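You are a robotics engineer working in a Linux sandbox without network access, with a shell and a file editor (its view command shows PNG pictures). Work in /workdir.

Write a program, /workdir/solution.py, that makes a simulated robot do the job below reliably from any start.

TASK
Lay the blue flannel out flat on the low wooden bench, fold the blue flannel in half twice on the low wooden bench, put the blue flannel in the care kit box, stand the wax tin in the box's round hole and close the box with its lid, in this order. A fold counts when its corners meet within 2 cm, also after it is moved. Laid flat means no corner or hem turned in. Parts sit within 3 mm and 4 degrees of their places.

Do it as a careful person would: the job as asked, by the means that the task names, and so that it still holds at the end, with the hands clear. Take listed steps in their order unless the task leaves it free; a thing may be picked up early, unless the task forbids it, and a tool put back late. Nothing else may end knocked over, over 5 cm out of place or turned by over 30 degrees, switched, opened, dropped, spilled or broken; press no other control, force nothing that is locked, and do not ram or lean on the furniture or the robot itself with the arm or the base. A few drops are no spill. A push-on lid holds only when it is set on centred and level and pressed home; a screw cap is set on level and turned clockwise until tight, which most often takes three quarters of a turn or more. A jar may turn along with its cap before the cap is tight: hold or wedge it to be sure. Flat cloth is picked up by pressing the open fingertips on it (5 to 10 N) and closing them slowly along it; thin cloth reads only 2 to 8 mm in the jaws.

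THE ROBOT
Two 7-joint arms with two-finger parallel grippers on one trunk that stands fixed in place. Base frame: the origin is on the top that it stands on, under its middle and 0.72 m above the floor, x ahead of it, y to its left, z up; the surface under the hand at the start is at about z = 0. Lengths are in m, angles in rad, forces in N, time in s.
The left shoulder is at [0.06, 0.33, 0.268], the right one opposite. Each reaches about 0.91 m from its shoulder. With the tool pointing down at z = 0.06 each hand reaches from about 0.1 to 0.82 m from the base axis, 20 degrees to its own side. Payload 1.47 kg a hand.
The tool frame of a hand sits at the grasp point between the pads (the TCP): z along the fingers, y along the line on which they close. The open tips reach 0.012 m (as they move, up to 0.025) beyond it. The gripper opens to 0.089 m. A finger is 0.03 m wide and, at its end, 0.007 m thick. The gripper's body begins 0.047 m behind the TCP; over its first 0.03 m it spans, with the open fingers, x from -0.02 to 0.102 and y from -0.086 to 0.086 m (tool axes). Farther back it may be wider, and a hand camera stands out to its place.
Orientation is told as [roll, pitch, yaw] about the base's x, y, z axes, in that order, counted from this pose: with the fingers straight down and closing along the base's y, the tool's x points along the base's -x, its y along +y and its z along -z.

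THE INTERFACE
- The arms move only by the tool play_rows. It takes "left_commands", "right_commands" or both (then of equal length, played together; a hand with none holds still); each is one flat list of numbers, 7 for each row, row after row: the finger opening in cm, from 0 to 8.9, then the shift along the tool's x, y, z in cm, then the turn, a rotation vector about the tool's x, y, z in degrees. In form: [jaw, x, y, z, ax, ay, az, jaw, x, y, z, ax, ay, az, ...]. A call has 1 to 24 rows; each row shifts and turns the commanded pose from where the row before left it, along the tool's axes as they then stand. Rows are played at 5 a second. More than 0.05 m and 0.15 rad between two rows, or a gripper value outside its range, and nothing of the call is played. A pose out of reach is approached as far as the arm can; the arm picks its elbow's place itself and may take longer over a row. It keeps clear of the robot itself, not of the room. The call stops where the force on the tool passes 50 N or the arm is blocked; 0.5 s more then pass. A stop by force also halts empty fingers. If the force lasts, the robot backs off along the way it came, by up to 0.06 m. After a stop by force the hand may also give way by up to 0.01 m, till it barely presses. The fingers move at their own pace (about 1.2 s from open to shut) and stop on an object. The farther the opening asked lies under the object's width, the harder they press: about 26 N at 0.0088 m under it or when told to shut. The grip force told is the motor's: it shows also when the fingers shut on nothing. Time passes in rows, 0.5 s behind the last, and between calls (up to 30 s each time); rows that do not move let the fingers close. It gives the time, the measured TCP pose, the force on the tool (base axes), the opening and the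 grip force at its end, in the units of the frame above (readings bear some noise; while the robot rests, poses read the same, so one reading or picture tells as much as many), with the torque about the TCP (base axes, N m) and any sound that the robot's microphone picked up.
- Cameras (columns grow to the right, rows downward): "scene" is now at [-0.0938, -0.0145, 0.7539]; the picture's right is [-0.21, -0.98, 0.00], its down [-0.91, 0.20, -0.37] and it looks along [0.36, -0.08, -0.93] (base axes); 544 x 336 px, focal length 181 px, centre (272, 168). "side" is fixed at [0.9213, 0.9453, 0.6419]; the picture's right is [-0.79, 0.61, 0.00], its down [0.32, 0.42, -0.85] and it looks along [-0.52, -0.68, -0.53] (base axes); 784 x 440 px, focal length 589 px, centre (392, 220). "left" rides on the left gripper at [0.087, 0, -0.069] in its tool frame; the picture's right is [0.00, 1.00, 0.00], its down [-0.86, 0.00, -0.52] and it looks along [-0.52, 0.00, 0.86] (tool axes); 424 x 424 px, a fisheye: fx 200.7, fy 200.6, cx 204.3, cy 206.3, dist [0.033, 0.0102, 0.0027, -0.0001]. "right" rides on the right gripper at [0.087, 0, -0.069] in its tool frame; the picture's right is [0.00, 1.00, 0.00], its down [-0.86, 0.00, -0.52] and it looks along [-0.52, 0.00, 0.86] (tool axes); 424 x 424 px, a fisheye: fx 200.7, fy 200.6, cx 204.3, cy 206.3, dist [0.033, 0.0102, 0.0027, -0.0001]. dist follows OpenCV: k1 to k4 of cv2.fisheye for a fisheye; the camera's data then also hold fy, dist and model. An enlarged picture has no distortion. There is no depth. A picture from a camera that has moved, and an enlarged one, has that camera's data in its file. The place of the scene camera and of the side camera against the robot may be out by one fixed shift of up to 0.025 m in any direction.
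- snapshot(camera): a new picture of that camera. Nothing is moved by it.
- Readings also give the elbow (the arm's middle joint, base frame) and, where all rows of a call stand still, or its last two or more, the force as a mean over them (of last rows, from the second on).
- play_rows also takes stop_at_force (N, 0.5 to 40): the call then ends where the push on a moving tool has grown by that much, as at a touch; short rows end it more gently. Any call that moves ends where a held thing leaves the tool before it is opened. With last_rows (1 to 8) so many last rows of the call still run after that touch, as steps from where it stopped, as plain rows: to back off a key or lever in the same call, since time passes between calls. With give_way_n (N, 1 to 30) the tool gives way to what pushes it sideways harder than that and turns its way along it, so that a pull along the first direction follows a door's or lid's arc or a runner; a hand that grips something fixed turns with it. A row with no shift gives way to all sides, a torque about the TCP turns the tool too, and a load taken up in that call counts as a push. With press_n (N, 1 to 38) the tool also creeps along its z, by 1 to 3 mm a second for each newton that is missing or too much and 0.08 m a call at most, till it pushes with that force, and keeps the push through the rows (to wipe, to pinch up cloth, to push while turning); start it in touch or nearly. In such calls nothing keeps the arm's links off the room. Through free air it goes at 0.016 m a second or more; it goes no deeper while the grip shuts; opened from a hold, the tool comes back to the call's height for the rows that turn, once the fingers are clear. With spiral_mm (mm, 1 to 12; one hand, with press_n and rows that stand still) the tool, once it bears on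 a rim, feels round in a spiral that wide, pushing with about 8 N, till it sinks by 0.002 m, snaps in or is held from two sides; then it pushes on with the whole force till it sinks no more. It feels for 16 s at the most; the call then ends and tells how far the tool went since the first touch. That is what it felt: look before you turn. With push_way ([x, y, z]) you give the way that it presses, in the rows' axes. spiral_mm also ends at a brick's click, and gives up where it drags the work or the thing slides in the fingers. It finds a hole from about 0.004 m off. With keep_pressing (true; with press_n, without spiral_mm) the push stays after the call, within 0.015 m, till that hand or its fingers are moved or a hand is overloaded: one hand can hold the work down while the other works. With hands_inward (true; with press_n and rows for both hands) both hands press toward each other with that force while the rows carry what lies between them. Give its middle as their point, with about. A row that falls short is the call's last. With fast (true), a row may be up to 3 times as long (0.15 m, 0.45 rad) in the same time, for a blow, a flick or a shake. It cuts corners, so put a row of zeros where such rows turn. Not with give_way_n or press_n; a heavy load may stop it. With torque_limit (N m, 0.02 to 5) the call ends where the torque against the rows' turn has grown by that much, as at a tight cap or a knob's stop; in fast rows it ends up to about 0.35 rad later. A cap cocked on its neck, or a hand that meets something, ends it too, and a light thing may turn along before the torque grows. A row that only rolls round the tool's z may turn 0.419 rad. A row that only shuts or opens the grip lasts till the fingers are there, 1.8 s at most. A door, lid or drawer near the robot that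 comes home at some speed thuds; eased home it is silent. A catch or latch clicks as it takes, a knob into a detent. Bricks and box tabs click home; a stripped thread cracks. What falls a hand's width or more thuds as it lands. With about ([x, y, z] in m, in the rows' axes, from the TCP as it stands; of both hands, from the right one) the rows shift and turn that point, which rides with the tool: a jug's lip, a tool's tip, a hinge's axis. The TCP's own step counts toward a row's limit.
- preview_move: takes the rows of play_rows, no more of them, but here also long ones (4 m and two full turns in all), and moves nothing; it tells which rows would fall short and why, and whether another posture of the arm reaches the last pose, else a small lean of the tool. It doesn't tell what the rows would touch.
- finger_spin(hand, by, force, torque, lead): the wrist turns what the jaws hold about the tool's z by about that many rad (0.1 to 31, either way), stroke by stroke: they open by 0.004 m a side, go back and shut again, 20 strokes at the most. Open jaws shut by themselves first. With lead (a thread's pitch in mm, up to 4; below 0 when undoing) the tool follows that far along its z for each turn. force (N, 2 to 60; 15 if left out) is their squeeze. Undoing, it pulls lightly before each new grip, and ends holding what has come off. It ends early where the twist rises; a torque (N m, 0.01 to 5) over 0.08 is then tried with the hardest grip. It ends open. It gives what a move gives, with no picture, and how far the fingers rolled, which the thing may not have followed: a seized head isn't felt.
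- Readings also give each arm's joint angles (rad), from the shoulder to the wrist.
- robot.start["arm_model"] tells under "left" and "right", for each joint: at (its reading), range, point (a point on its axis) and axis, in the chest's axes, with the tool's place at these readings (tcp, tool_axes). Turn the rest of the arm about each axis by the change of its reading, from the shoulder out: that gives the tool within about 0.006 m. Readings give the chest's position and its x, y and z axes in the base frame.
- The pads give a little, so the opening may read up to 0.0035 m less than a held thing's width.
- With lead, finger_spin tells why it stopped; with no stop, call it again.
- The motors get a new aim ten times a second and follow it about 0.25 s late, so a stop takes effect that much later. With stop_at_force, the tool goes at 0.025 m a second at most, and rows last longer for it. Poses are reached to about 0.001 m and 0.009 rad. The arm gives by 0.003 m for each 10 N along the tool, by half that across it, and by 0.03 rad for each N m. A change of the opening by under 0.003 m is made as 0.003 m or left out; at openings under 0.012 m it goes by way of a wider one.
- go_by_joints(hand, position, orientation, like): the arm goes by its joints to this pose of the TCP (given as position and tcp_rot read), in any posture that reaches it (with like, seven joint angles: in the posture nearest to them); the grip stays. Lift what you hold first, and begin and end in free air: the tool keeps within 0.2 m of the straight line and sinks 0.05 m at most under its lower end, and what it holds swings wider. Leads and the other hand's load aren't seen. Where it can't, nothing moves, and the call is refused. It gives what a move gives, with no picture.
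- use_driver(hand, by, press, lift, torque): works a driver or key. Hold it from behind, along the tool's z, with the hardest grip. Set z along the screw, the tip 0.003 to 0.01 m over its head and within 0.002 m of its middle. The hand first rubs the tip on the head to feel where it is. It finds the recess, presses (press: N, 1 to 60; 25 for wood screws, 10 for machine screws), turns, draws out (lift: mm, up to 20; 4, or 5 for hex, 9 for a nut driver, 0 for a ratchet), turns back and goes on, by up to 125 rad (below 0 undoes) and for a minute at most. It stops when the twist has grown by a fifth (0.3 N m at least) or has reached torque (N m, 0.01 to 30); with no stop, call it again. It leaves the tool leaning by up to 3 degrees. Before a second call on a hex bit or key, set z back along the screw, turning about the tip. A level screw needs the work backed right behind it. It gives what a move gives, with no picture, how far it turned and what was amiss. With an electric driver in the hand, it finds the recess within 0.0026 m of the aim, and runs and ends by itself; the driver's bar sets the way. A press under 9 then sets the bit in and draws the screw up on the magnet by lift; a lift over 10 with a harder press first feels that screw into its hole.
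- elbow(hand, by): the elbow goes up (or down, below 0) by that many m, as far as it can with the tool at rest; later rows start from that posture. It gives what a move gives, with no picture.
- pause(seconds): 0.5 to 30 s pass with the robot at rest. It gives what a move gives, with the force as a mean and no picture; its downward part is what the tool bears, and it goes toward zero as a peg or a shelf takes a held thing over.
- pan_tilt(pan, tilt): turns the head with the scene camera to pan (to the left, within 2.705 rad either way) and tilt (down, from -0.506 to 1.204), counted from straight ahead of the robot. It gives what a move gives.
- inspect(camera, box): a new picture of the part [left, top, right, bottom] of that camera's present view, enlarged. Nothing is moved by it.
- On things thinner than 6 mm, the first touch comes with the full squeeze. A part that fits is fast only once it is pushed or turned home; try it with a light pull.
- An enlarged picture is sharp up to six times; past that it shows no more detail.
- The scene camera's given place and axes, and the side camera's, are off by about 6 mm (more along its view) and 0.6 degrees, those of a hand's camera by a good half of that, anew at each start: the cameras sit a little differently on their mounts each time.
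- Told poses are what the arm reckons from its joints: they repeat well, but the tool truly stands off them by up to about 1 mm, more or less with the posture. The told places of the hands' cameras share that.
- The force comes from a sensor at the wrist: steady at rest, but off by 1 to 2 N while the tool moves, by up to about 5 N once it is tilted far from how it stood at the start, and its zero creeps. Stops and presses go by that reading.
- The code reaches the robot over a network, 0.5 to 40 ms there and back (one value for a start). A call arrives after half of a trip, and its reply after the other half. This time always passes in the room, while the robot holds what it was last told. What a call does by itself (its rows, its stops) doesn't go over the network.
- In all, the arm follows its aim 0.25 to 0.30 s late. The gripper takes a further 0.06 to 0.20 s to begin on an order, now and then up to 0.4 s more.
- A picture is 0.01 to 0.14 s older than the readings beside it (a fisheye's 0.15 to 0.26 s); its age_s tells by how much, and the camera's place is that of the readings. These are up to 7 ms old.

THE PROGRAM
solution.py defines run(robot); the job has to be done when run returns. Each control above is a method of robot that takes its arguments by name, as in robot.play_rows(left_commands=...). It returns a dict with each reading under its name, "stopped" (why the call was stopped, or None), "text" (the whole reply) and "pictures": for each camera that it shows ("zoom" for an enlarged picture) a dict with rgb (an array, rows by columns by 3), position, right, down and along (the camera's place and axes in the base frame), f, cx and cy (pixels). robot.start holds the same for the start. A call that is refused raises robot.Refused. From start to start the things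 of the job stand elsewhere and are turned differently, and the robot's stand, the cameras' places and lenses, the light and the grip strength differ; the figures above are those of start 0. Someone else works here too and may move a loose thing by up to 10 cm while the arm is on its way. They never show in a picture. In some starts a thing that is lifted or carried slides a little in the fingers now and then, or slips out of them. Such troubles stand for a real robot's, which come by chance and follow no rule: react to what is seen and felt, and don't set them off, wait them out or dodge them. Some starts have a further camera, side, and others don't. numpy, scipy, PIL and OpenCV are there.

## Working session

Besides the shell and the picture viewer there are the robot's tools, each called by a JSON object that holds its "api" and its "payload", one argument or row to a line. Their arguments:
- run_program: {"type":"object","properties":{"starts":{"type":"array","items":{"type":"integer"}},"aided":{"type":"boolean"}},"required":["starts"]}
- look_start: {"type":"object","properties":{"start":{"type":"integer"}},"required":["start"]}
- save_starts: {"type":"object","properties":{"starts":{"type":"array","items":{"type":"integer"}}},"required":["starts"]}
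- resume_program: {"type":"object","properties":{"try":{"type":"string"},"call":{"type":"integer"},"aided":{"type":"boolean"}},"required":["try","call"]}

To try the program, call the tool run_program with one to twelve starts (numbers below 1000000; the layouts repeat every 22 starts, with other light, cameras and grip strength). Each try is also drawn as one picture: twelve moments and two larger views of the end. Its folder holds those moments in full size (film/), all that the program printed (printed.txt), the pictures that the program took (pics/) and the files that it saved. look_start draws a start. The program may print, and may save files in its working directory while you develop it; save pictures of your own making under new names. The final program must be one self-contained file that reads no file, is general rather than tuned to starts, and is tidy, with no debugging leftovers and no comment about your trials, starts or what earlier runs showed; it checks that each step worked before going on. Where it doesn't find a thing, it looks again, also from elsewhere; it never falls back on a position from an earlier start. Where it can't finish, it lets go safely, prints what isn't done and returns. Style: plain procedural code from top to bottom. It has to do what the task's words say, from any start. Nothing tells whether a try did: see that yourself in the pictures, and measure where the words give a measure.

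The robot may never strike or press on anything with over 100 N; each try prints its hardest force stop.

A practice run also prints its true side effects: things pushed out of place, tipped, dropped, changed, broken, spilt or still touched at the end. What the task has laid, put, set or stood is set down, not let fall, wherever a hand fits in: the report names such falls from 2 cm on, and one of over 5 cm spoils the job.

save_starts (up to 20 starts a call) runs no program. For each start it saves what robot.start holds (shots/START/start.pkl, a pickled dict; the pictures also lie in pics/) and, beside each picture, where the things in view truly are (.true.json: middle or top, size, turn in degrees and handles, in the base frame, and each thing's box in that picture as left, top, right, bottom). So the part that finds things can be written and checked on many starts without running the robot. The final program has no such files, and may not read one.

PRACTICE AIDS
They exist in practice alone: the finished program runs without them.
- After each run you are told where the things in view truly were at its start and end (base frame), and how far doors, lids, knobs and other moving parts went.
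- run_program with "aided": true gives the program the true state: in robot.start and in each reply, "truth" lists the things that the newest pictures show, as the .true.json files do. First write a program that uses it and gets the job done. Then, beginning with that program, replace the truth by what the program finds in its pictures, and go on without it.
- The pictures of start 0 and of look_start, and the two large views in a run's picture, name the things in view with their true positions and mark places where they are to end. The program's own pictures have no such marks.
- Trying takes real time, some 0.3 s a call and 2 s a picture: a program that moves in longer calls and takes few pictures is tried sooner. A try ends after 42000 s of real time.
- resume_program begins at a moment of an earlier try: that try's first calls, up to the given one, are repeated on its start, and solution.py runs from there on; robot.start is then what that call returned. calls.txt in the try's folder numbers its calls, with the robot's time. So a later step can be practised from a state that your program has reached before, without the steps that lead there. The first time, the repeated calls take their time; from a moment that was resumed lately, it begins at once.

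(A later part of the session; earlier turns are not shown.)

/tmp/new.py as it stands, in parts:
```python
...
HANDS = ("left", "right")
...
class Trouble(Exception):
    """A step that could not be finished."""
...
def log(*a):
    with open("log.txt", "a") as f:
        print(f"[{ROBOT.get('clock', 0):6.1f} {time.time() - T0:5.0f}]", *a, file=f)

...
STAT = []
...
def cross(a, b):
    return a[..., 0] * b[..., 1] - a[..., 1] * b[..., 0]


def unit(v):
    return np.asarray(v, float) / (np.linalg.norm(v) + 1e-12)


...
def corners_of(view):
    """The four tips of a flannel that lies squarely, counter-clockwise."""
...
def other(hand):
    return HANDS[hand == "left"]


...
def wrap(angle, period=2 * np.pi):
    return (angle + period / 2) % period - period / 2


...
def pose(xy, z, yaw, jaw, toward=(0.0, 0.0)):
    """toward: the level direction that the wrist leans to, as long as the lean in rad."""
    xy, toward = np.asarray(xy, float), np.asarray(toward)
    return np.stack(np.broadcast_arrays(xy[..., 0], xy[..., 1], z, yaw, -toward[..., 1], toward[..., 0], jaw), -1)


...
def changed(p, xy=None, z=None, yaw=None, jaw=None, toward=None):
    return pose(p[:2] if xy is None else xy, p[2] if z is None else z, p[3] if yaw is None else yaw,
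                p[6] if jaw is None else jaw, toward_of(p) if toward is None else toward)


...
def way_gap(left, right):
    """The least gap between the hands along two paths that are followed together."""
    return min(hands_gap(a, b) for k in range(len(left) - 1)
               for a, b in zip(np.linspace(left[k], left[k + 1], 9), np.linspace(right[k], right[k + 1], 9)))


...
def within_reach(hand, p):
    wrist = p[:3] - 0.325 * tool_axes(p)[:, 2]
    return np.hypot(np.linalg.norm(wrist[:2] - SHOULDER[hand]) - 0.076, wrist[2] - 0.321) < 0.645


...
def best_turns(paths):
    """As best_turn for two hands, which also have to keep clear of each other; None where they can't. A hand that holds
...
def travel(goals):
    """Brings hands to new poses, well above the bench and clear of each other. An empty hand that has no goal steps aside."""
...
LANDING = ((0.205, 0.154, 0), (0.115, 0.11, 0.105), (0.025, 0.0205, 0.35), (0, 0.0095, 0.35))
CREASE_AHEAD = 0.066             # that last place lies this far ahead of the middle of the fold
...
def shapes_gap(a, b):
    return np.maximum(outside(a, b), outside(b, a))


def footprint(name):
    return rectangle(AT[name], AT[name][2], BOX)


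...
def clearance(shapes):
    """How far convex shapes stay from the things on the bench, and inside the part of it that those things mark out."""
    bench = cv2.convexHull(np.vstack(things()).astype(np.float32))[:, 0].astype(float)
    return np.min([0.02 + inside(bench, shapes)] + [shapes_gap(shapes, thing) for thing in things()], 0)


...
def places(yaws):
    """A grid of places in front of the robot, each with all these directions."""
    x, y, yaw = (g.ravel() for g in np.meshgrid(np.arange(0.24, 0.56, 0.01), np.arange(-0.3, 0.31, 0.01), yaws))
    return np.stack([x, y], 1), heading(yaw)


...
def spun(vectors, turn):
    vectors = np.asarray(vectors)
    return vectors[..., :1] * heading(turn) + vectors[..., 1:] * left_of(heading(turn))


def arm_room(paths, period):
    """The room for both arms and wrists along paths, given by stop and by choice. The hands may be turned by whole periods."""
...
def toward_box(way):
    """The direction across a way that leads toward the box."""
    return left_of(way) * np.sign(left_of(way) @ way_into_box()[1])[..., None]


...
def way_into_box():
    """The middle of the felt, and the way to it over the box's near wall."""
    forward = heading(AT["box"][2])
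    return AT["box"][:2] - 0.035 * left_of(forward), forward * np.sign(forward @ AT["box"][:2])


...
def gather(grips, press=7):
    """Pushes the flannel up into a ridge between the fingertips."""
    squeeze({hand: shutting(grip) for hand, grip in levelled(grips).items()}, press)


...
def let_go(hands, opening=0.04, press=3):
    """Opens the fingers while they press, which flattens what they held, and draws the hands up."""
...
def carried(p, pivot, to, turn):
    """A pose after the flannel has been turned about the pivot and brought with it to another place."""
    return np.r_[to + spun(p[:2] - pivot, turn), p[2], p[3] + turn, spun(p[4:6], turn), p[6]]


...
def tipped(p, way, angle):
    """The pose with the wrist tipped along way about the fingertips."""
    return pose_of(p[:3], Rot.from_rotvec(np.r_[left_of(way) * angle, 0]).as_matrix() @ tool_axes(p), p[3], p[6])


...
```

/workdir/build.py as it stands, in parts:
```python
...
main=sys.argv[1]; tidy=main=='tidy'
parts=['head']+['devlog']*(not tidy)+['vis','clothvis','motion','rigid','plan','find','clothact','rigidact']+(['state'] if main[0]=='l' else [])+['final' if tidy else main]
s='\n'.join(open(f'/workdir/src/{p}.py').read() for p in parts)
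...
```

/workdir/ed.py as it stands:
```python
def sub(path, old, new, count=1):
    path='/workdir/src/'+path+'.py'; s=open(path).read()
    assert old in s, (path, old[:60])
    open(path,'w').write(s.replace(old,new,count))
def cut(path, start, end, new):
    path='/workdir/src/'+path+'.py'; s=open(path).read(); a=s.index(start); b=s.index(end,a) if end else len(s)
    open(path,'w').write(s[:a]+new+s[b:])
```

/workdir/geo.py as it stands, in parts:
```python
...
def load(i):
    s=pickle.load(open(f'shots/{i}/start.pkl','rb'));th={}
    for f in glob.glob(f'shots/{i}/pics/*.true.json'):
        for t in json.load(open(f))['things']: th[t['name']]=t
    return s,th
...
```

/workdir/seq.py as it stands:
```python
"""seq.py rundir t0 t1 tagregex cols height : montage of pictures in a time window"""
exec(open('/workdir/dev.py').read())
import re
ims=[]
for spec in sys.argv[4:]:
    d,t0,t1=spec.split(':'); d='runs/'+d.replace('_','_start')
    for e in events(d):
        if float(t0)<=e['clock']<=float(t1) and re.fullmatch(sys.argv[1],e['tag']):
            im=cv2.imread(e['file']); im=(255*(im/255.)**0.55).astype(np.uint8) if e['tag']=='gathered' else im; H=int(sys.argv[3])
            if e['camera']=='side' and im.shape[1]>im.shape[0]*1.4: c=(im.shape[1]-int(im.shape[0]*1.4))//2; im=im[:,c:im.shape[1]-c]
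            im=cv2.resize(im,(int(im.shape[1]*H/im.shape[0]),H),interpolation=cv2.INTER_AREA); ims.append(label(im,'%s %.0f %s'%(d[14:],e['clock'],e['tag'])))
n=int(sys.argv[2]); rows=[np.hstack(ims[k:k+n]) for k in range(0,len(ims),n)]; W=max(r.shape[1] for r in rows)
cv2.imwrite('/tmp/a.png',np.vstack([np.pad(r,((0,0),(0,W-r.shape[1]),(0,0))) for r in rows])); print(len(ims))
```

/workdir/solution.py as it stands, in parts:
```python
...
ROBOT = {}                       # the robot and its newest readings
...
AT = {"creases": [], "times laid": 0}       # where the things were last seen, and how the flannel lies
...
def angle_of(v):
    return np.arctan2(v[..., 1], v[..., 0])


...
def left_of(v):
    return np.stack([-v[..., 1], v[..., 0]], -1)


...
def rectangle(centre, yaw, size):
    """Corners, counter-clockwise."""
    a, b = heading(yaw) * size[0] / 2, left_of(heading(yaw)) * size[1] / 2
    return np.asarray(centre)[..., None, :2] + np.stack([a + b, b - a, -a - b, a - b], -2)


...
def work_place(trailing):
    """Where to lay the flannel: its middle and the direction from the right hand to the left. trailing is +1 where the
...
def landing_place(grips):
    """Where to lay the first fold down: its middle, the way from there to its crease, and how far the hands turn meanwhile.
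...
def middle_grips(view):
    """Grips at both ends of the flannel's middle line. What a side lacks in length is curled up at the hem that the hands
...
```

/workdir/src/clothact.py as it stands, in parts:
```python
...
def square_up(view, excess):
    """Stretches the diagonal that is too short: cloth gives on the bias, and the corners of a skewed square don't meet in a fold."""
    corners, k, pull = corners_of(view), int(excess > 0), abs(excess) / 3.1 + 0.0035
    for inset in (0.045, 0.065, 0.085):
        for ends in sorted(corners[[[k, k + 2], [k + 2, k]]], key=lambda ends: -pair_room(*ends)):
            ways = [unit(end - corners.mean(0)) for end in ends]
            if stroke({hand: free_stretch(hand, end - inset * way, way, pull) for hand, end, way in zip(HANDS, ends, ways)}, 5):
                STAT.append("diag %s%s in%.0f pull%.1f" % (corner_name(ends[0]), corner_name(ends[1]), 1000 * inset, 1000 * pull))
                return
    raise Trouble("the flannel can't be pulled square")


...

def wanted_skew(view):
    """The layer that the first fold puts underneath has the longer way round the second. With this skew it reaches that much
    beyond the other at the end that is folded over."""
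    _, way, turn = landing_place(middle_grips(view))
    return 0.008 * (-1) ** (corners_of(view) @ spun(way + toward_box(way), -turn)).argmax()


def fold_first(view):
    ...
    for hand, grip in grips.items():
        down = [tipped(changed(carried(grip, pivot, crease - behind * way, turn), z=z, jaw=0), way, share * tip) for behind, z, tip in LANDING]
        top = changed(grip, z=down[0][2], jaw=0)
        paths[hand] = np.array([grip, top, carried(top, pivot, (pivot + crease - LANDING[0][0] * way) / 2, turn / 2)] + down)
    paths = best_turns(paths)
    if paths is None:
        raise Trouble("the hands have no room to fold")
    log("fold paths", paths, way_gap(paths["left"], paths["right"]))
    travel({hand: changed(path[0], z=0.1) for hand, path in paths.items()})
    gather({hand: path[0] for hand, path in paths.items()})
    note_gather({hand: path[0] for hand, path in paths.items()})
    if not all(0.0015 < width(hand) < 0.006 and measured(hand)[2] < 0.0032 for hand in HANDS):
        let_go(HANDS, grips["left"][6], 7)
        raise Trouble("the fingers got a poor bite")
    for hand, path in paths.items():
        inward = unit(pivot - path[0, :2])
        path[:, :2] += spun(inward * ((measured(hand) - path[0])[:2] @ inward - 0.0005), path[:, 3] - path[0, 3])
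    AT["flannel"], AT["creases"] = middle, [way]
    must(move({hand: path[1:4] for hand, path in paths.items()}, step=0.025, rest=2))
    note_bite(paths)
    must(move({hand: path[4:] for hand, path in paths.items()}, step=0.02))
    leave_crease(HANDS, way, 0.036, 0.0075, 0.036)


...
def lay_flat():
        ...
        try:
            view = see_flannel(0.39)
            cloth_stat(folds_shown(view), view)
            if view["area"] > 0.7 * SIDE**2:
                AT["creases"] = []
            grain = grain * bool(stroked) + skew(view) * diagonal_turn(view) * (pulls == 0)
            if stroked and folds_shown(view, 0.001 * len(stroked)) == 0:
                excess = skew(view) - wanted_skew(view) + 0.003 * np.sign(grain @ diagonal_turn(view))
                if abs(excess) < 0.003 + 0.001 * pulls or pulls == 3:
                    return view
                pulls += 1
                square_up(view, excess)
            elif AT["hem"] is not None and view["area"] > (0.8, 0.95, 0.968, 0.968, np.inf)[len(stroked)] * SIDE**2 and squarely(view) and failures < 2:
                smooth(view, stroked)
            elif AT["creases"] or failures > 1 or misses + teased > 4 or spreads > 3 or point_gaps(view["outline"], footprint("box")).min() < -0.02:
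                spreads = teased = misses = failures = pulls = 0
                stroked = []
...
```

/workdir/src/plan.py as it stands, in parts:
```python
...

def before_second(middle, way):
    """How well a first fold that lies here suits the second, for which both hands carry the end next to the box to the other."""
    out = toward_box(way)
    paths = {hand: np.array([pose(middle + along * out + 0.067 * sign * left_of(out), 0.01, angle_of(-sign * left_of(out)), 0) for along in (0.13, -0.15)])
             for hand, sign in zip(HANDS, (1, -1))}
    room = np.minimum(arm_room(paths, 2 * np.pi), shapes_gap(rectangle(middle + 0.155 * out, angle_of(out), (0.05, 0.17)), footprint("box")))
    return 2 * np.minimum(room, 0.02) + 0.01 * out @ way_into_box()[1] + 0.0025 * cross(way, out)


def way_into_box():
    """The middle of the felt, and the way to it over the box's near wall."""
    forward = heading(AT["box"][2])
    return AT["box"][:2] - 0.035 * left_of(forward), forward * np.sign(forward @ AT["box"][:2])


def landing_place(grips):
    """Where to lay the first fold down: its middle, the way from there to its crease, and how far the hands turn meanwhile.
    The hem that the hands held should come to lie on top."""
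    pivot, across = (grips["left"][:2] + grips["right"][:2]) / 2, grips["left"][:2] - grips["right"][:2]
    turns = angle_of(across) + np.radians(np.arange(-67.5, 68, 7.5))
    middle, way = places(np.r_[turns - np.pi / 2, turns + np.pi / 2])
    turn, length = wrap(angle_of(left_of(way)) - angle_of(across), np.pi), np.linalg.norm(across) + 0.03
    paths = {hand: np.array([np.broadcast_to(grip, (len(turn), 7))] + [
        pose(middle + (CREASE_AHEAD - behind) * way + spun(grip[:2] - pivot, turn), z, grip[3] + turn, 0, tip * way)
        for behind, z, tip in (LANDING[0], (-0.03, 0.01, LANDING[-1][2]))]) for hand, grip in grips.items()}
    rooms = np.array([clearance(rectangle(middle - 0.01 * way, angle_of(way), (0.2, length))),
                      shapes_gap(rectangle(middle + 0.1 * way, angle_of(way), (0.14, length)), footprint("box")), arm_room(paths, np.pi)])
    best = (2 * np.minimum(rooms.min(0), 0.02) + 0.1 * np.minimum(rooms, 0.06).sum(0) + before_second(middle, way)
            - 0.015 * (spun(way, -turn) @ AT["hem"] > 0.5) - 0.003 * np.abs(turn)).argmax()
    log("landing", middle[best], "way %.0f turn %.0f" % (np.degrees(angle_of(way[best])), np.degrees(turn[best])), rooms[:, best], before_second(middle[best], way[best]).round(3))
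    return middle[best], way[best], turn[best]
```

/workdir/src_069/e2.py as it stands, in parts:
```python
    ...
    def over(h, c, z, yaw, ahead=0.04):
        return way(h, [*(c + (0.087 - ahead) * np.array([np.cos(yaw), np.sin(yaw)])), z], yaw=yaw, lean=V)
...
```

View /tmp/a.png

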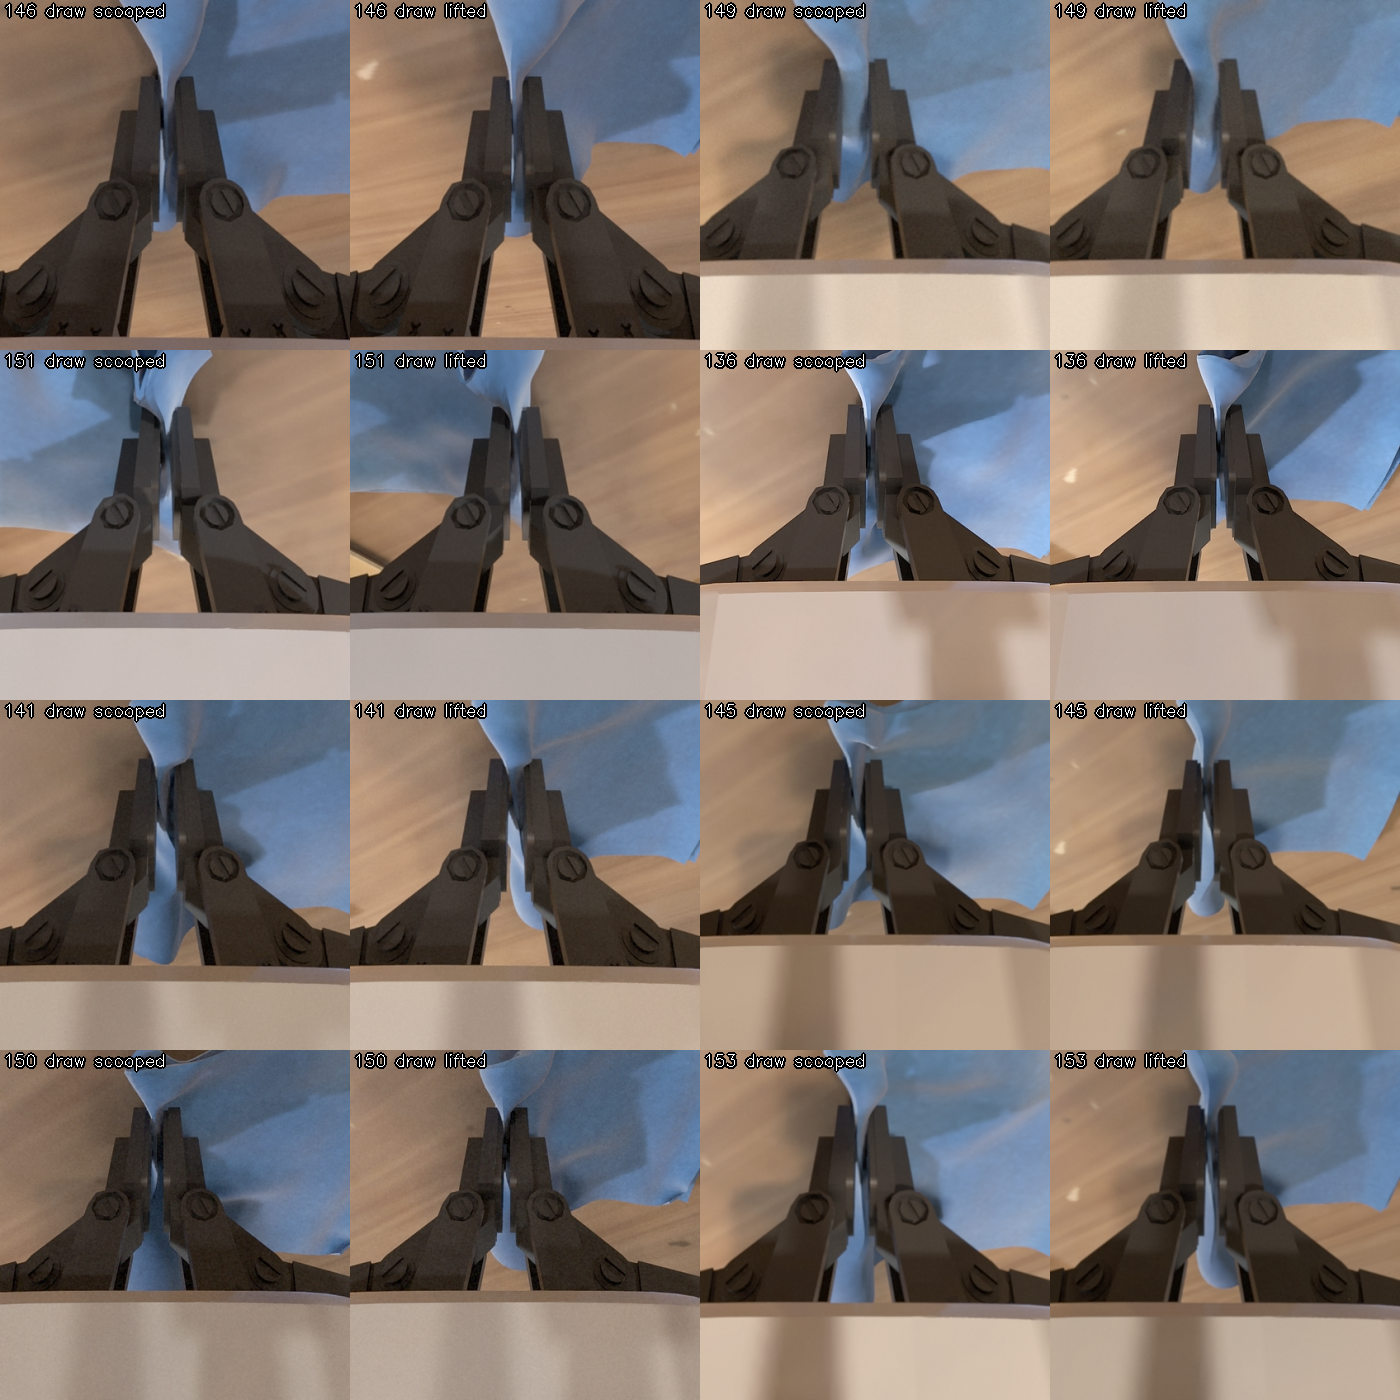

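```bash
cd /workdir; cat > plant.py <<'EOF'
import sys,pickle,json,glob,numpy as np,os,time
os.chdir('/tmp'); g={}; exec(compile(open('/workdir/solution.py').read(),'/workdir/solution.py','exec'),g); globals().update(g)
LOG=[]; g['log']=lambda *a: LOG.append(a)
def setup(i):
    st=pickle.load(open(f'/workdir/shots/{i}/start.pkl','rb')); th={}
    for f in glob.glob(f'/workdir/shots/{i}/pics/*.true.json'):
        for t in json.load(open(f))['things']: th[t['name']]=t
    ROBOT.update(st)
    AT['box']=np.r_[np.array(th['care kit box inside']['top'][:2])+[-.0248,.0248],np.pi/4,0]
    AT['lid']=np.r_[th['maple box lid']['centre'][:2],np.radians(th['maple box lid']['yaw']),0]; AT['tin']=np.r_[th['red wax tin']['centre'][:2],0,0]
    return th
def viewof(c,yaw,size):
    r=rectangle(c,yaw,size); line=np.vstack([np.linspace(r[k],r[(k+1)%4],200,endpoint=False) for k in range(4)])
    return {'outline':line,'centre':np.array(c),'area':size[0]*size[1]}
if __name__=='__main__':
  for i in range(22):
    th=setup(i)
    for trailing in (-1,1)[:int(sys.argv[1])]:
        c,along=work_place(trailing); AT['hem']=-trailing*left_of(along); AT['times laid']=1; wp=LOG[-1]
        v=viewof(c,angle_of(along),(.295,.293)); grips=middle_grips(v)
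        m,way,turn=landing_place(grips)
        print(i,trailing,'bench',th['low wooden bench']['top'][:2],'work',c,'%.0f'%np.degrees(angle_of(along)),'room %.3f arms %.3f'%(wp[4],wp[6]),*LOG[-1][1:])
EOF
python3 plant.py 1; grep -h "work place\|landing\|over {" -A0 runs/070_start137/log.txt runs/070_start146/log.txt | cut -c1-220; grep -A8 "over {" runs/070_start146/log.txt | cut -c1-200 | head -9
```

```text
0 -1 bench [0.297, 0.099] work [0.36 0.08] 45 room 0.049 arms 0.030 [0.39 0.03] way -82 turn -37 [0.0244 0.1103 0.0132] 0.046
1 -1 bench [0.297, 0.17] work [0.39 0.15] 45 room 0.027 arms 0.036 [0.39 0.11] way -75 turn -30 [0.0002 0.0897 0.0011] 0.024
2 -1 bench [0.297, 0.17] work [0.36 0.13] 53 room 0.038 arms 0.026 [0.39 0.1 ] way -75 turn -37 [0.0051 0.0968 0.0069] 0.04
3 -1 bench [0.297, 0.17] work [0.4  0.16] 45 room 0.016 arms 0.031 [0.39 0.11] way -75 turn -30 [0.0023 0.0897 0.0011] 0.024
4 -1 bench [0.297, 0.17] work [0.37 0.14] 45 room 0.047 arms 0.036 [0.4  0.09] way -75 turn -30 [0.0111 0.0968 0.0118] 0.04
5 -1 bench [0.262, 0.134] work [0.36 0.12] 45 room 0.022 arms 0.048 [0.38 0.05] way -90 turn -45 [-0.0207  0.1186 -0.0195] 0.044
6 -1 bench [0.332, 0.134] work [0.38 0.17] 45 room 0.022 arms 0.018 [0.4  0.12] way -67 turn -22 [0.0232 0.0626 0.0192] 0.017
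7 -1 bench [0.297, 0.17] work [0.37 0.13] 45 room 0.058 arms 0.044 [0.41 0.07] way -75 turn -30 [0.0338 0.1038 0.0216] 0.041
8 -1 bench [0.297, 0.17] work [0.38 0.14] 45 room 0.039 arms 0.041 [0.4  0.11] way -67 turn -22 [0.0168 0.0704 0.0257] 0.012
9 -1 bench [0.297, 0.17] work [0.35 0.17] 53 room 0.020 arms 0.017 [0.4  0.09] way -75 turn -37 [0.0084 0.0968 0.0118] 0.04
10 -1 bench [0.297, 0.099] work [0.36 0.12] 45 room 0.022 arms 0.048 [0.39 0.03] way -82 turn -38 [0.0173 0.1103 0.0132] 0.046
11 -1 bench [0.297, 0.17] work [0.4  0.16] 45 room 0.016 arms 0.031 [0.39 0.09] way -75 turn -30 [0.0094 0.1038 0.0127] 0.038
12 -1 bench [0.332, 0.134] work [0.38 0.15] 45 room 0.031 arms 0.033 [0.41 0.07] way -75 turn -30 [0.0245 0.1031 0.0216] 0.041
13 -1 bench [0.297, 0.17] work [0.36 0.12] 45 room 0.072 arms 0.048 [0.41 0.07] way -75 turn -30 [0.0338 0.1038 0.0216] 0.041
14 -1 bench [0.297, 0.17] work [0.39 0.15] 45 room 0.025 arms 0.036 [0.43 0.1 ] way -60 turn -15 [0.0098 0.0461 0.0323] -0.016
15 -1 bench [0.297, 0.17] work [0.4  0.17] 45 room 0.009 arms 0.031 [0.4  0.09] way -75 turn -30 [0.0174 0.1002 0.0094] 0.04
16 -1 bench [0.297, 0.17] work [0.37 0.12] 53 room 0.041 arms 0.036 [0.4  0.09] way -75 turn -37 [0.0094 0.0968 0.0118] 0.04
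17 -1 bench [0.297, 0.17] work [0.39 0.16] 45 room 0.023 arms 0.032 [0.39 0.1 ] way -75 turn -30 [0.0133 0.0968 0.0069] 0.04
18 -1 bench [0.297, 0.17] work [0.36 0.12] 45 room 0.072 arms 0.048 [0.41 0.07] way -75 turn -30 [0.0338 0.1038 0.0216] 0.041
19 -1 bench [0.297, 0.17] work [0.36 0.12] 45 room 0.063 arms 0.048 [0.41 0.07] way -75 turn -30 [0.0338 0.1038 0.0216] 0.041
20 -1 bench [0.297, 0.099] work [0.36 0.12] 45 room 0.020 arms 0.048 [0.36 0.06] way -82 turn -38 [-0.0006  0.1103  0.0059] 0.04
21 -1 bench [0.297, 0.17] work [0.36 0.12] 45 room 0.067 arms 0.048 [0.41 0.07] way -75 turn -30 [0.0338 0.1038 0.0216] 0.041
[  43.6   150] work place [0.36 0.12] [0.7071 0.7071] room 0.021402765693760012 arms 0.048123948306302955
[  43.6   150] work place [0.36 0.12] [0.7071 0.7071] room 0.021402765693760012 arms 0.048123948306302955
--
[  80.6   305] work place [0.36 0.12] [0.7071 0.7071] room 0.021402765693760012 arms 0.048123948306302955
--
[ 161.2   938] landing [0.4  0.03] way -92 turn -45 [-0.0221  0.125  -0.0204] 0.049
--
[ 184.7  1041] landing [0.42 0.01] way -94 turn -45 [-0.0215  0.1297 -0.022 ] 0.049
--
[ 205.7  1132] landing [0.43 0.  ] way -94 turn -45 [-0.0224  0.13   -0.02  ] 0.049
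[ 205.7  1133] landing [0.43 0.  ] way -94 turn -45 [-0.0224  0.13   -0.02  ] 0.049
--
[ 222.7  1173] landing [0.43 0.  ] way -94 turn -45 [-0.0231  0.1302 -0.0206] 0.049
--
[  42.0   139] work place [0.39 0.15] [0.7071 0.7071] room 0.02482536409919124 arms 0.036023867380463925
--
[  70.0   428] work place [0.39 0.15] [0.7071 0.7071] room 0.02482536409919124 arms 0.036023867380463925
--
[ 137.9   979] landing [0.44 0.09] way -60 turn -15 [0.0124 0.0477 0.0193] -0.018
--
[ 159.6  1065] landing [0.44 0.09] way -62 turn -15 [0.0108 0.052  0.0193] -0.011
[ 159.6  1066] landing [0.44 0.09] way -62 turn -15 [0.0108 0.052  0.0193] -0.011
--
[ 199.5  1300] over {'left': [array([ 0.533 ,  0.2058,  0.008 , -1.0841, -0.0281,  0.053 ,  0.04  ]), array([ 0.5171,  0.1974,  0.025 , -1.0841, -0.0265, -0.014 ,  0.    ]), array([ 0.4539,  0.1636,  0.095 , -1.0841, -0.
[ 199.5  1300] over {'left': [array([ 0.533 ,  0.2058,  0.008 , -1.0841, -0.0281,  0.053 ,  0.04  ]), array([ 0.5171,  0.1974,  0.025 , -1.0841, -0.0265, -0.014 ,  0.    ]), array([ 0.4539,  0.1636,  
[ 217.2  1429] bite left [ 0.52    0.1981  0.0017 -1.0913 -0.0626  0.1095  0.    ] F [1.6, 1.9, 10.9] w 0.0061 10.3 q [0.225, 0.419, 0.021, 2.11, 0.119, 0.707, 2.201]
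[ 217.2  1429] bite right [ 0.5818  0.0797  0.0011 -4.2269 -0.0478  0.1014  0.    ] F [2.4, 1.1, 10.5] w 0.0043 2.9 q [0.682, 1.037, -0.045, 1.025, 0.068, 1.19, 1.712]
[ 219.2  1463] flap side lifted true [[0.284, 0.079, 0.001], [0.512, 0.2, 0.016], [0.509, 0.205, 0.022], [0.284, 0.079, 0.003]] 0.034 0.46
[ 224.5  1540] flap side down true [[0.283, 0.079, 0.001], [0.307, 0.088, 0.014], [0.304, 0.094, 0.02], [0.282, 0.079, 0.003]] 0.033 0.25
[ 227.1  1576] flap side released true [[0.283, 0.079, 0.001], [0.285, 0.08, 0.021], [0.271, 0.077, 0.017], [0.282, 0.079, 0.003]] 0.021 0.27
[ 236.0  1646] flap side left true [[0.28, 0.078, 0.001], [0.272, 0.075, 0.015], [0.263, 0.074, 0.011], [0.279, 0.077, 0.003]] 0.02 0.27
[ 242.1  1662] shape share 0.280 [0.1542 0.1553 0.1563 0.1587] rect 0.157 0.161 gap 0.0026
[ 242.1  1662] seen 2 true [[0.28, 0.078, 0.001], [0.272, 0.075, 0.015], [0.263, 0.074, 0.011], [0.279, 0.077, 0.003]] 0.27 0.02
```

```bash
cd /workdir; cat > /tmp/e.py <<'EOF'
from ed import *
cut('plan','def before_second','def way_into_box','''def room_for_second(middle, way):
    """The room that a first fold which lies here leaves for the second, when both hands carry its end next to the box to the other."""
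    out = toward_box(way)
    paths = {hand: np.array([pose(middle + along * out + 0.067 * sign * left_of(out), 0.01, angle_of(-sign * left_of(out)), 0) for along in (0.13, -0.14)])
             for hand, sign in zip(HANDS, (1, -1))}
    return arm_room(paths, 2 * np.pi), shapes_gap(rectangle(middle + 0.158 * out, angle_of(out), (0.05, 0.17)), footprint("box"))


''')
cut('plan','def landing_place',None,'''def landing_places(grips):
    """Where to lay the first fold down, the roomiest first: its middle, the way from there to its crease, and how far the hands
    turn meanwhile. The hem that the hands held should come to lie on top."""
    pivot, across = (grips["left"][:2] + grips["right"][:2]) / 2, grips["left"][:2] - grips["right"][:2]
    turns = angle_of(across) + np.radians(np.arange(-67.5, 68, 7.5))
    middle, way = places(np.r_[turns - np.pi / 2, turns + np.pi / 2])
    turn, length = wrap(angle_of(left_of(way)) - angle_of(across), np.pi), np.linalg.norm(across) + 0.03
    paths = {hand: np.array([np.broadcast_to(grip, (len(turn), 7))] + [
        pose(middle + (CREASE_AHEAD - behind) * way + spun(grip[:2] - pivot, turn), z, grip[3] + turn, 0, tip * way)
        for behind, z, tip in (LANDING[0], (-0.03, 0.01, LANDING[-1][2]))]) for hand, grip in grips.items()}
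    rooms = np.array([clearance(rectangle(middle - 0.01 * way, angle_of(way), (0.19, length))), arm_room(paths, np.pi),
                      shapes_gap(rectangle(middle + 0.1 * way, angle_of(way), (0.14, length)), footprint("box")), *room_for_second(middle, way)])
    merit = (3 * np.minimum(rooms.min(0), 0.02) + 0.2 * np.minimum(rooms, 0.04).sum(0) + 0.01 * toward_box(way) @ way_into_box()[1]
             + 0.0025 * cross(way, toward_box(way)) - 0.015 * (spun(way, -turn) @ AT["hem"] > 0.5) - 0.003 * np.abs(turn))
    for best in np.argsort(-merit)[[0, 3, 10, 30, 60, 100, 200, 400]]:
        log("landing", middle[best], "way %.0f turn %.0f" % (np.degrees(angle_of(way[best])), np.degrees(turn[best])), rooms[:, best])
        yield middle[best], way[best], turn[best]
''')
cut('clothact','def wanted_skew','    travel({hand: changed(path[0], z=0.1) for hand, path in paths.items()})\n    gather(','''def first_fold_plan(view):
    """The hands' paths for the first fold, the middle of its place, the way from there to its crease, and how far it turns."""
    grips, paths = middle_grips(view), {}
    for middle, way, turn in landing_places(grips):
        pivot, crease = (grips["left"][:2] + grips["right"][:2]) / 2, middle + CREASE_AHEAD * way
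        share = next((share for share in (1, 0.8, 0.6, 0.4, 0.2) if all(
            within_reach(hand, tipped(carried(grip, pivot, crease + 0.035 * way, turn), way, share * LANDING[-1][2])) for hand, grip in grips.items())), 0)
        for hand, grip in grips.items():
            down = [tipped(changed(carried(grip, pivot, crease - behind * way, turn), z=z, jaw=0), way, share * tip) for behind, z, tip in LANDING]
            top = changed(grip, z=down[0][2], jaw=0)
            paths[hand] = np.array([grip, top, carried(top, pivot, (pivot + crease - LANDING[0][0] * way) / 2, turn / 2)] + down)
        best = best_turns(paths)
        if best:
            log("fold paths", "share", share, "gap", way_gap(best["left"], best["right"]))
            return best, middle, way, turn
    raise Trouble("the hands have no room to fold")


def wanted_skew(view):
    """The layer that the first fold puts underneath has the longer way round the second. With this skew it reaches a little
    beyond the other at the end that is folded over."""
    way, turn = first_fold_plan(view)[2:]
    return 0.005 * (-1) ** (corners_of(view) @ spun(way + toward_box(way), -turn)).argmax()


def fold_first(view, tries):
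    """Takes the flannel on its middle line, lifts it till both halves hang, and lays them down together with the hands tipped
    forward. The half that faces along the way comes to lie underneath."""
    paths, middle, way, turn = first_fold_plan(view)
    STAT.append("way%.0f turn%.0f" % (np.degrees(angle_of(way)), np.degrees(turn)) + " UNDER" * int(spun(way, -turn) @ AT["hem"] > 0.5))
''')
sub('clothact','let_go(HANDS, grips["left"][6], 7)','let_go(HANDS, paths["left"][0, 6], 7)')
sub('clothact','inward = unit(pivot - path[0, :2])','inward = unit(paths[other(hand)][0, :2] - path[0, :2])')
sub('clothact','abs(excess) / 3.1 + 0.0035','abs(excess) / 2.9 + 0.0044')
sub('clothact','abs(excess) < 0.003 + 0.001 * pulls','abs(excess) < 0.0035 + 0.001 * pulls')
EOF
PYTHONPATH=. python3 /tmp/e.py; python3 build.py e10 235; python3 - <<'EOF'
import re
s=open('/workdir/plant.py').read()
s=s[:s.index("        v=viewof(")]+'''        for shift in ((0,0),(-.035,.018)):
          v=viewof(c+shift,angle_of(along)-.06*(shift[0]!=0),(.295,.293)); n=len(LOG); t0=time.time()
          try: paths,m,way,turn=first_fold_plan(v)
          except Trouble as e: print(i,trailing,'FAIL',*LOG[n][1:]); continue
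          out=toward_box(way); p2={h:[pose(m+a*out+0.067*sg*left_of(out),z,angle_of(-sg*left_of(out)),j,.03*sg*left_of(out)) for a,z,j in ((.135,.008,.04),(0,.1,0),(-.12,.01,0),(-.125,.01,.053))] for h,sg in zip(HANDS,(1,-1))}; b=best_turns(p2)
          print(i,trailing,'tries',len(LOG)-n-1,*LOG[-2][1:],'share',LOG[-1][2],'gap %.3f'%LOG[-1][4],'second',b and '%.3f'%way_gap(b['left'],b['right']),'hem',HANDS[int(left_of(out)@way>0)],'UNDER'*int(spun(way,-turn)@AT['hem']>.5),'%.1fs'%(time.time()-t0))
'''
open('/workdir/plant.py','w').write(s)
EOF
python3 plant.py 1
```

```text
0 -1 tries 1 [0.39 0.03] way -82 turn -37 [0.0278 0.0132 0.1103 0.0245 0.0153] share 1 gap 0.029 second 0.024 hem left  0.9s
0 -1 tries 1 [0.39 0.03] way -78 turn -30 [0.0252 0.0212 0.1024 0.0128 0.0126] share 1 gap 0.041 second 0.024 hem left  0.9s
1 -1 tries 1 [0.38 0.11] way -75 turn -30 [0.0077 0.0018 0.0968 0.0044 0.0119] share 1 gap 0.022 second 0.024 hem left  0.9s
1 -1 tries 1 [0.38 0.12] way -71 turn -22 [0.0094 0.0008 0.0828 0.004  0.0041] share 1 gap 0.029 second 0.024 hem left  0.9s
2 -1 tries 1 [0.39 0.1 ] way -75 turn -37 [0.0081 0.0069 0.0968 0.0185 0.0119] share 1 gap 0.024 second 0.024 hem left  0.9s
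2 -1 tries 1 [0.39 0.1 ] way -71 turn -30 [0.0069 0.0215 0.0899 0.0081 0.0112] share 1 gap 0.036 second 0.024 hem left  0.9s
3 -1 tries 1 [0.37 0.1 ] way -75 turn -30 [0.0028 0.0034 0.1109 0.0057 0.0261] share 1 gap 0.027 second 0.024 hem left  0.9s
3 -1 tries 1 [0.38 0.11] way -71 turn -22 [0.004  0.0074 0.0899 0.0074 0.0112] share 1 gap 0.033 second 0.024 hem left  0.9s
4 -1 tries 1 [0.42 0.07] way -75 turn -30 [0.0124 0.0206 0.0968 0.0213 0.0119] share 1 gap 0.032 second 0.024 hem left  0.9s
4 -1 tries 1 [0.43 0.06] way -78 turn -30 [0.0126 0.0106 0.1031 0.0316 0.0134] share 1 gap 0.024 second 0.024 hem left  0.9s
5 -1 tries 1 [0.35 0.08] way -82 turn -38 [-0.0007 -0.0042  0.1026 -0.0029  0.0075] share 1 gap 0.018 second 0.024 hem left  0.9s
5 -1 tries 1 [0.35 0.09] way -78 turn -30 [ 0.0003 -0.0064  0.0875 -0.0042 -0.0022] share 1 gap 0.025 second 0.024 hem left  0.9s
6 -1 tries 1 [0.37 0.09] way -75 turn -30 [0.009  0.0103 0.1173 0.0104 0.0324] share 1 gap 0.031 second 0.024 hem left  0.9s
6 -1 tries 1 [0.39 0.11] way -71 turn -22 [0.0166 0.0149 0.0821 0.0109 0.0086] share 1 gap 0.032 second 0.024 hem left  0.9s
7 -1 tries 1 [0.41 0.07] way -75 turn -30 [0.0363 0.0216 0.1038 0.0183 0.019 ] share 1 gap 0.033 second 0.024 hem left  0.9s
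7 -1 tries 1 [0.4  0.05] way -78 turn -30 [0.0252 0.0205 0.1314 0.0204 0.0416] share 1 gap 0.032 second 0.024 hem left  0.9s
8 -1 tries 1 [0.39 0.1 ] way -75 turn -30 [0.006  0.0069 0.0968 0.0185 0.0119] share 1 gap 0.024 second 0.024 hem left  0.9s
8 -1 tries 1 [0.43 0.07] way -78 turn -30 [0.0101 0.0067 0.096  0.034  0.0063] share 1 gap 0.020 second 0.024 hem left  0.9s
9 -1 tries 1 [0.4  0.09] way -75 turn -37 [0.0126 0.0118 0.0968 0.0206 0.0119] share 1 gap 0.027 second 0.024 hem left  0.8s
9 -1 tries 1 [0.39 0.1 ] way -71 turn -30 [0.0137 0.0215 0.0899 0.0081 0.0112] share 1 gap 0.036 second 0.024 hem left  0.8s
10 -1 tries 1 [0.39 0.03] way -82 turn -38 [0.0223 0.0132 0.1103 0.0245 0.0153] share 1 gap 0.029 second 0.024 hem left  0.8s
10 -1 tries 1 [0.39 0.03] way -78 turn -30 [0.0153 0.0212 0.1024 0.0128 0.0126] share 1 gap 0.041 second 0.024 hem left  0.9s
11 -1 tries 1 [0.38 0.09] way -75 turn -30 [0.017  0.0136 0.1109 0.0139 0.0261] share 1 gap 0.030 second 0.024 hem left  0.9s
11 -1 tries 1 [0.37 0.08] way -78 turn -30 [0.0128 0.008  0.1314 0.0156 0.0416] share 1 gap 0.026 second 0.024 hem left  0.9s
12 -1 tries 1 [0.41 0.07] way -75 turn -30 [0.0295 0.0216 0.1031 0.0183 0.0183] share 1 gap 0.033 second 0.024 hem left  0.9s
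12 -1 tries 1 [0.4  0.05] way -78 turn -30 [0.0177 0.0205 0.1307 0.0204 0.0409] share 1 gap 0.032 second 0.024 hem left  0.9s
13 -1 tries 1 [0.41 0.07] way -75 turn -30 [0.0363 0.0216 0.1038 0.0183 0.019 ] share 1 gap 0.033 second 0.024 hem left  0.9s
13 -1 tries 1 [0.4  0.05] way -78 turn -30 [0.0383 0.0205 0.1314 0.0204 0.0416] share 1 gap 0.032 second 0.024 hem left  0.9s
14 -1 tries 1 [0.38 0.12] way -75 turn -30 [-0.0028 -0.0042  0.0897 -0.0031  0.0049] share 1 gap 0.018 second 0.024 hem left  0.9s
14 -1 tries 1 [0.43 0.08] way -63 turn -15 [-0.0053  0.0211  0.0646 -0.0061 -0.0017] share 1 gap 0.063 second 0.024 hem left  0.9s
15 -1 tries 1 [0.39 0.08] way -75 turn -30 [0.0153 0.0158 0.1144 0.0146 0.0261] share 1 gap 0.028 second 0.024 hem left  0.9s
15 -1 tries 1 [0.37 0.07] way -78 turn -30 [0.0119 0.0137 0.1384 0.0154 0.0487] share 1 gap 0.029 second 0.024 hem left  0.9s
16 -1 tries 1 [0.4  0.09] way -75 turn -37 [0.0125 0.0118 0.0968 0.0206 0.0119] share 1 gap 0.027 second 0.024 hem left  0.9s
16 -1 tries 1 [0.41 0.08] way -71 turn -30 [0.0091 0.0313 0.0899 0.0091 0.0112] share 1 gap 0.041 second 0.024 hem left  0.9s
17 -1 tries 1 [0.38 0.09] way -75 turn -30 [0.0112 0.0136 0.1109 0.0139 0.0261] share 1 gap 0.030 second 0.024 hem left  0.9s
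17 -1 tries 1 [0.37 0.08] way -78 turn -30 [0.0079 0.008  0.1314 0.0156 0.0416] share 1 gap 0.026 second 0.024 hem left  0.9s
18 -1 tries 1 [0.41 0.07] way -75 turn -30 [0.0363 0.0216 0.1038 0.0183 0.019 ] share 1 gap 0.033 second 0.024 hem left  0.9s
18 -1 tries 1 [0.4  0.05] way -78 turn -30 [0.0425 0.0205 0.1314 0.0204 0.0416] share 1 gap 0.032 second 0.024 hem left  0.9s
19 -1 tries 1 [0.41 0.07] way -75 turn -30 [0.0363 0.0216 0.1038 0.0183 0.019 ] share 1 gap 0.033 second 0.024 hem left  0.9s
19 -1 tries 1 [0.4  0.05] way -78 turn -30 [0.0502 0.0205 0.1314 0.0204 0.0416] share 1 gap 0.032 second 0.024 hem left  0.9s
20 -1 tries 1 [0.36 0.06] way -82 turn -38 [0.0044 0.0059 0.1103 0.0192 0.0153] share 1 gap 0.024 second 0.024 hem left  0.9s
20 -1 tries 1 [0.35 0.07] way -78 turn -30 [0.0097 0.0084 0.1024 0.008  0.0126] share 1 gap 0.033 second 0.024 hem left  0.9s
21 -1 tries 1 [0.41 0.07] way -75 turn -30 [0.0363 0.0216 0.1038 0.0183 0.019 ] share 1 gap 0.033 second 0.024 hem left  0.9s
21 -1 tries 1 [0.4  0.05] way -78 turn -30 [0.0258 0.0205 0.1314 0.0204 0.0416] share 1 gap 0.032 second 0.024 hem left  0.9s
```

```bash
cd /workdir; python3 seq.py 'flap (down|released|wiped|left|side.*)|zoom' 5 300 070_150:258:282 070_151:222:245; grep "bite left\|bite right" runs/070_start150/log.txt | tail -4 | cut -c1-150; grep -A14 "^25[0-9]\.\|^26[0-9]\." runs/070_start150/moves.txt | cut -c1-170 | head -16
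```

```text
19
[ 224.3  1269] bite right [ 0.2468  0.1473  0.1494 -2.993  -0.0096  0.0036  0.    ] F [-0.3, 0.2, -0.3] w 0.0027 7.4 q [1.11, 0.202, 0.094, 1.948, -0.
[ 254.7  1471] bite left [ 0.512   0.1046  0.0013 -1.4154 -0.0243  0.1096  0.    ] F [2.4, -0.1, 9.4] w 0.0053 3.8 q [0.44, 0.485, -0.003, 2.0, 0.103,
[ 254.7  1471] bite right [ 0.5331 -0.0246  0.0005 -4.5635 -0.0036  0.1117  0.    ] F [2.3, 1.5, 10.0] w 0.0049 3.3 q [0.569, 0.653, -0.017, 1.716, 0.
[ 295.0  1823] bite left [ 0.3578 -0.005   0.0024 -4.5304 -0.0188  0.0636  0.    ] F [1.3, 0.6, 5.6] w 0.0027 18.6 q [0.819, 0.309, 0.005, 2.297, 0.10
252.4 play_rows l [ 0.512  0.105  0.001 -1.415] [ 0.44  0.48 -0.    2.    0.1   0.75  2.08] 0.0053 4.7 r [ 0.533 -0.025  0.    -4.563] [ 0.57  0.65 -0.02  1.72  0.09  0.8
253.6 pause l [ 0.512  0.105  0.001 -1.415] [ 0.44  0.48 -0.    2.    0.1   0.75  2.08] 0.0053 4.4 r [ 0.533 -0.025  0.    -4.563] [ 0.57  0.65 -0.02  1.72  0.09  0.87  1
254.7 pause l [ 0.512  0.105  0.001 -1.415] [ 0.44  0.48 -0.    2.    0.1   0.75  2.08] 0.0053 3.8 r [ 0.533 -0.025  0.    -4.563] [ 0.57  0.65 -0.02  1.72  0.09  0.87  1
256.7 play_rows l [ 0.505  0.107  0.018 -1.421] [ 0.48  0.38 -0.03  2.14  0.06  0.62  2.13] 0.0049 3.4 r [ 0.525 -0.028  0.017 -4.555] [ 0.6   0.53 -0.03  1.88  0.06  0.7
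260.2 play_rows l [ 0.361  0.084  0.1   -1.419] [ 0.61 -0.12  0.07  2.5   0.04  0.75  2.37] 0.0049 3.5 r [ 0.382 -0.048  0.1   -4.564] [0.7  0.   0.01 2.37 0.03 0.76 2.11
262.8 play_rows l [ 0.274  0.07   0.016 -1.419] [ 0.69 -0.05  0.2   2.76  0.06  0.4   2.55] 0.0049 4.1 r [ 0.293 -0.062  0.016 -4.562] [0.76 0.01 0.09 2.68 0.04 0.43 2.23
264.2 play_rows l [ 0.27   0.068  0.016 -1.419] [ 0.69 -0.05  0.2   2.75  0.07  0.42  2.55] 0.0239 0.1 r [ 0.289 -0.063  0.016 -4.562] [ 0.76 -0.    0.1   2.7   0.06  0.4
265.4 play_rows l [ 0.27   0.068  0.046 -1.421] [ 0.7  -0.16  0.2   2.74  0.1   0.53  2.53] 0.0239 0.0 r [ 0.289 -0.063  0.046 -4.562] [ 0.76 -0.1   0.1   2.69  0.07  0.5
267.5 play_rows l [ 0.292  0.072  0.049 -1.422] [ 0.66 -0.12  0.19  2.67  0.04  0.58  2.53] 0.0129 0.0 r [ 0.313 -0.058  0.049 -4.557] [ 0.73 -0.04  0.09  2.59  0.    0.6
269.6 play_rows l [ 0.293  0.073  0.012 -1.422] [0.64 0.01 0.19 2.69 0.   0.44 2.55] 0.0129 0.1 r [ 0.313 -0.058  0.012 -4.557] [ 0.72  0.07  0.09  2.61 -0.01  0.45  2.24
272.5 play_rows l [ 0.276  0.068  0.002 -1.417] [ 0.67  0.02  0.21  2.73 -0.02  0.38  2.62] 0.0532 0.7 r [ 0.296 -0.061 -0.    -4.573] [ 0.74  0.08  0.1   2.66 -0.02  0.3
274.4 play_rows l [ 0.274  0.069  0.097 -1.419] [ 0.68 -0.29  0.21  2.66  0.09  0.76  2.54] 0.0524 0.1 r [ 0.294 -0.062  0.097 -4.569] [ 0.74 -0.22  0.12  2.6   0.04  0.7
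277.0 go_by_joints l [ 0.274  0.069  0.097 -1.419] [ 0.68 -0.28  0.21  2.66  0.09  0.76  2.54] 0.0524 0.1 r [ 0.332 -0.516  0.2   -4.568] [-0.6  -0.48 -0.    2.5  -0.    
279.1 go_by_joints l [ 0.332 -0.04   0.167 -1.586] [ 0.84  0.    0.1   2.14 -0.    0.99  2.49] 0.0524 0.0 r [ 0.332 -0.516  0.2   -4.568] [-0.6  -0.48 -0.    2.5  -0.    
280.6 play_rows l [ 0.332 -0.04   0.166 -1.586] [ 0.84  0.    0.1   2.14 -0.    0.99  2.49] 0.0885 0.0 r [ 0.332 -0.516  0.2   -4.568] [-0.6  -0.48 -0.    2.5  -0.    1.1
283.6 go_by_joints l [ 0.685  0.21   0.236 -1.586] [ 0.22  0.61 -0.05  1.1   0.03  1.43  1.73] 0.0885 0.0 r [ 0.332 -0.516  0.2   -4.568] [-0.6  -0.48 -0.    2.5  -0.    
```

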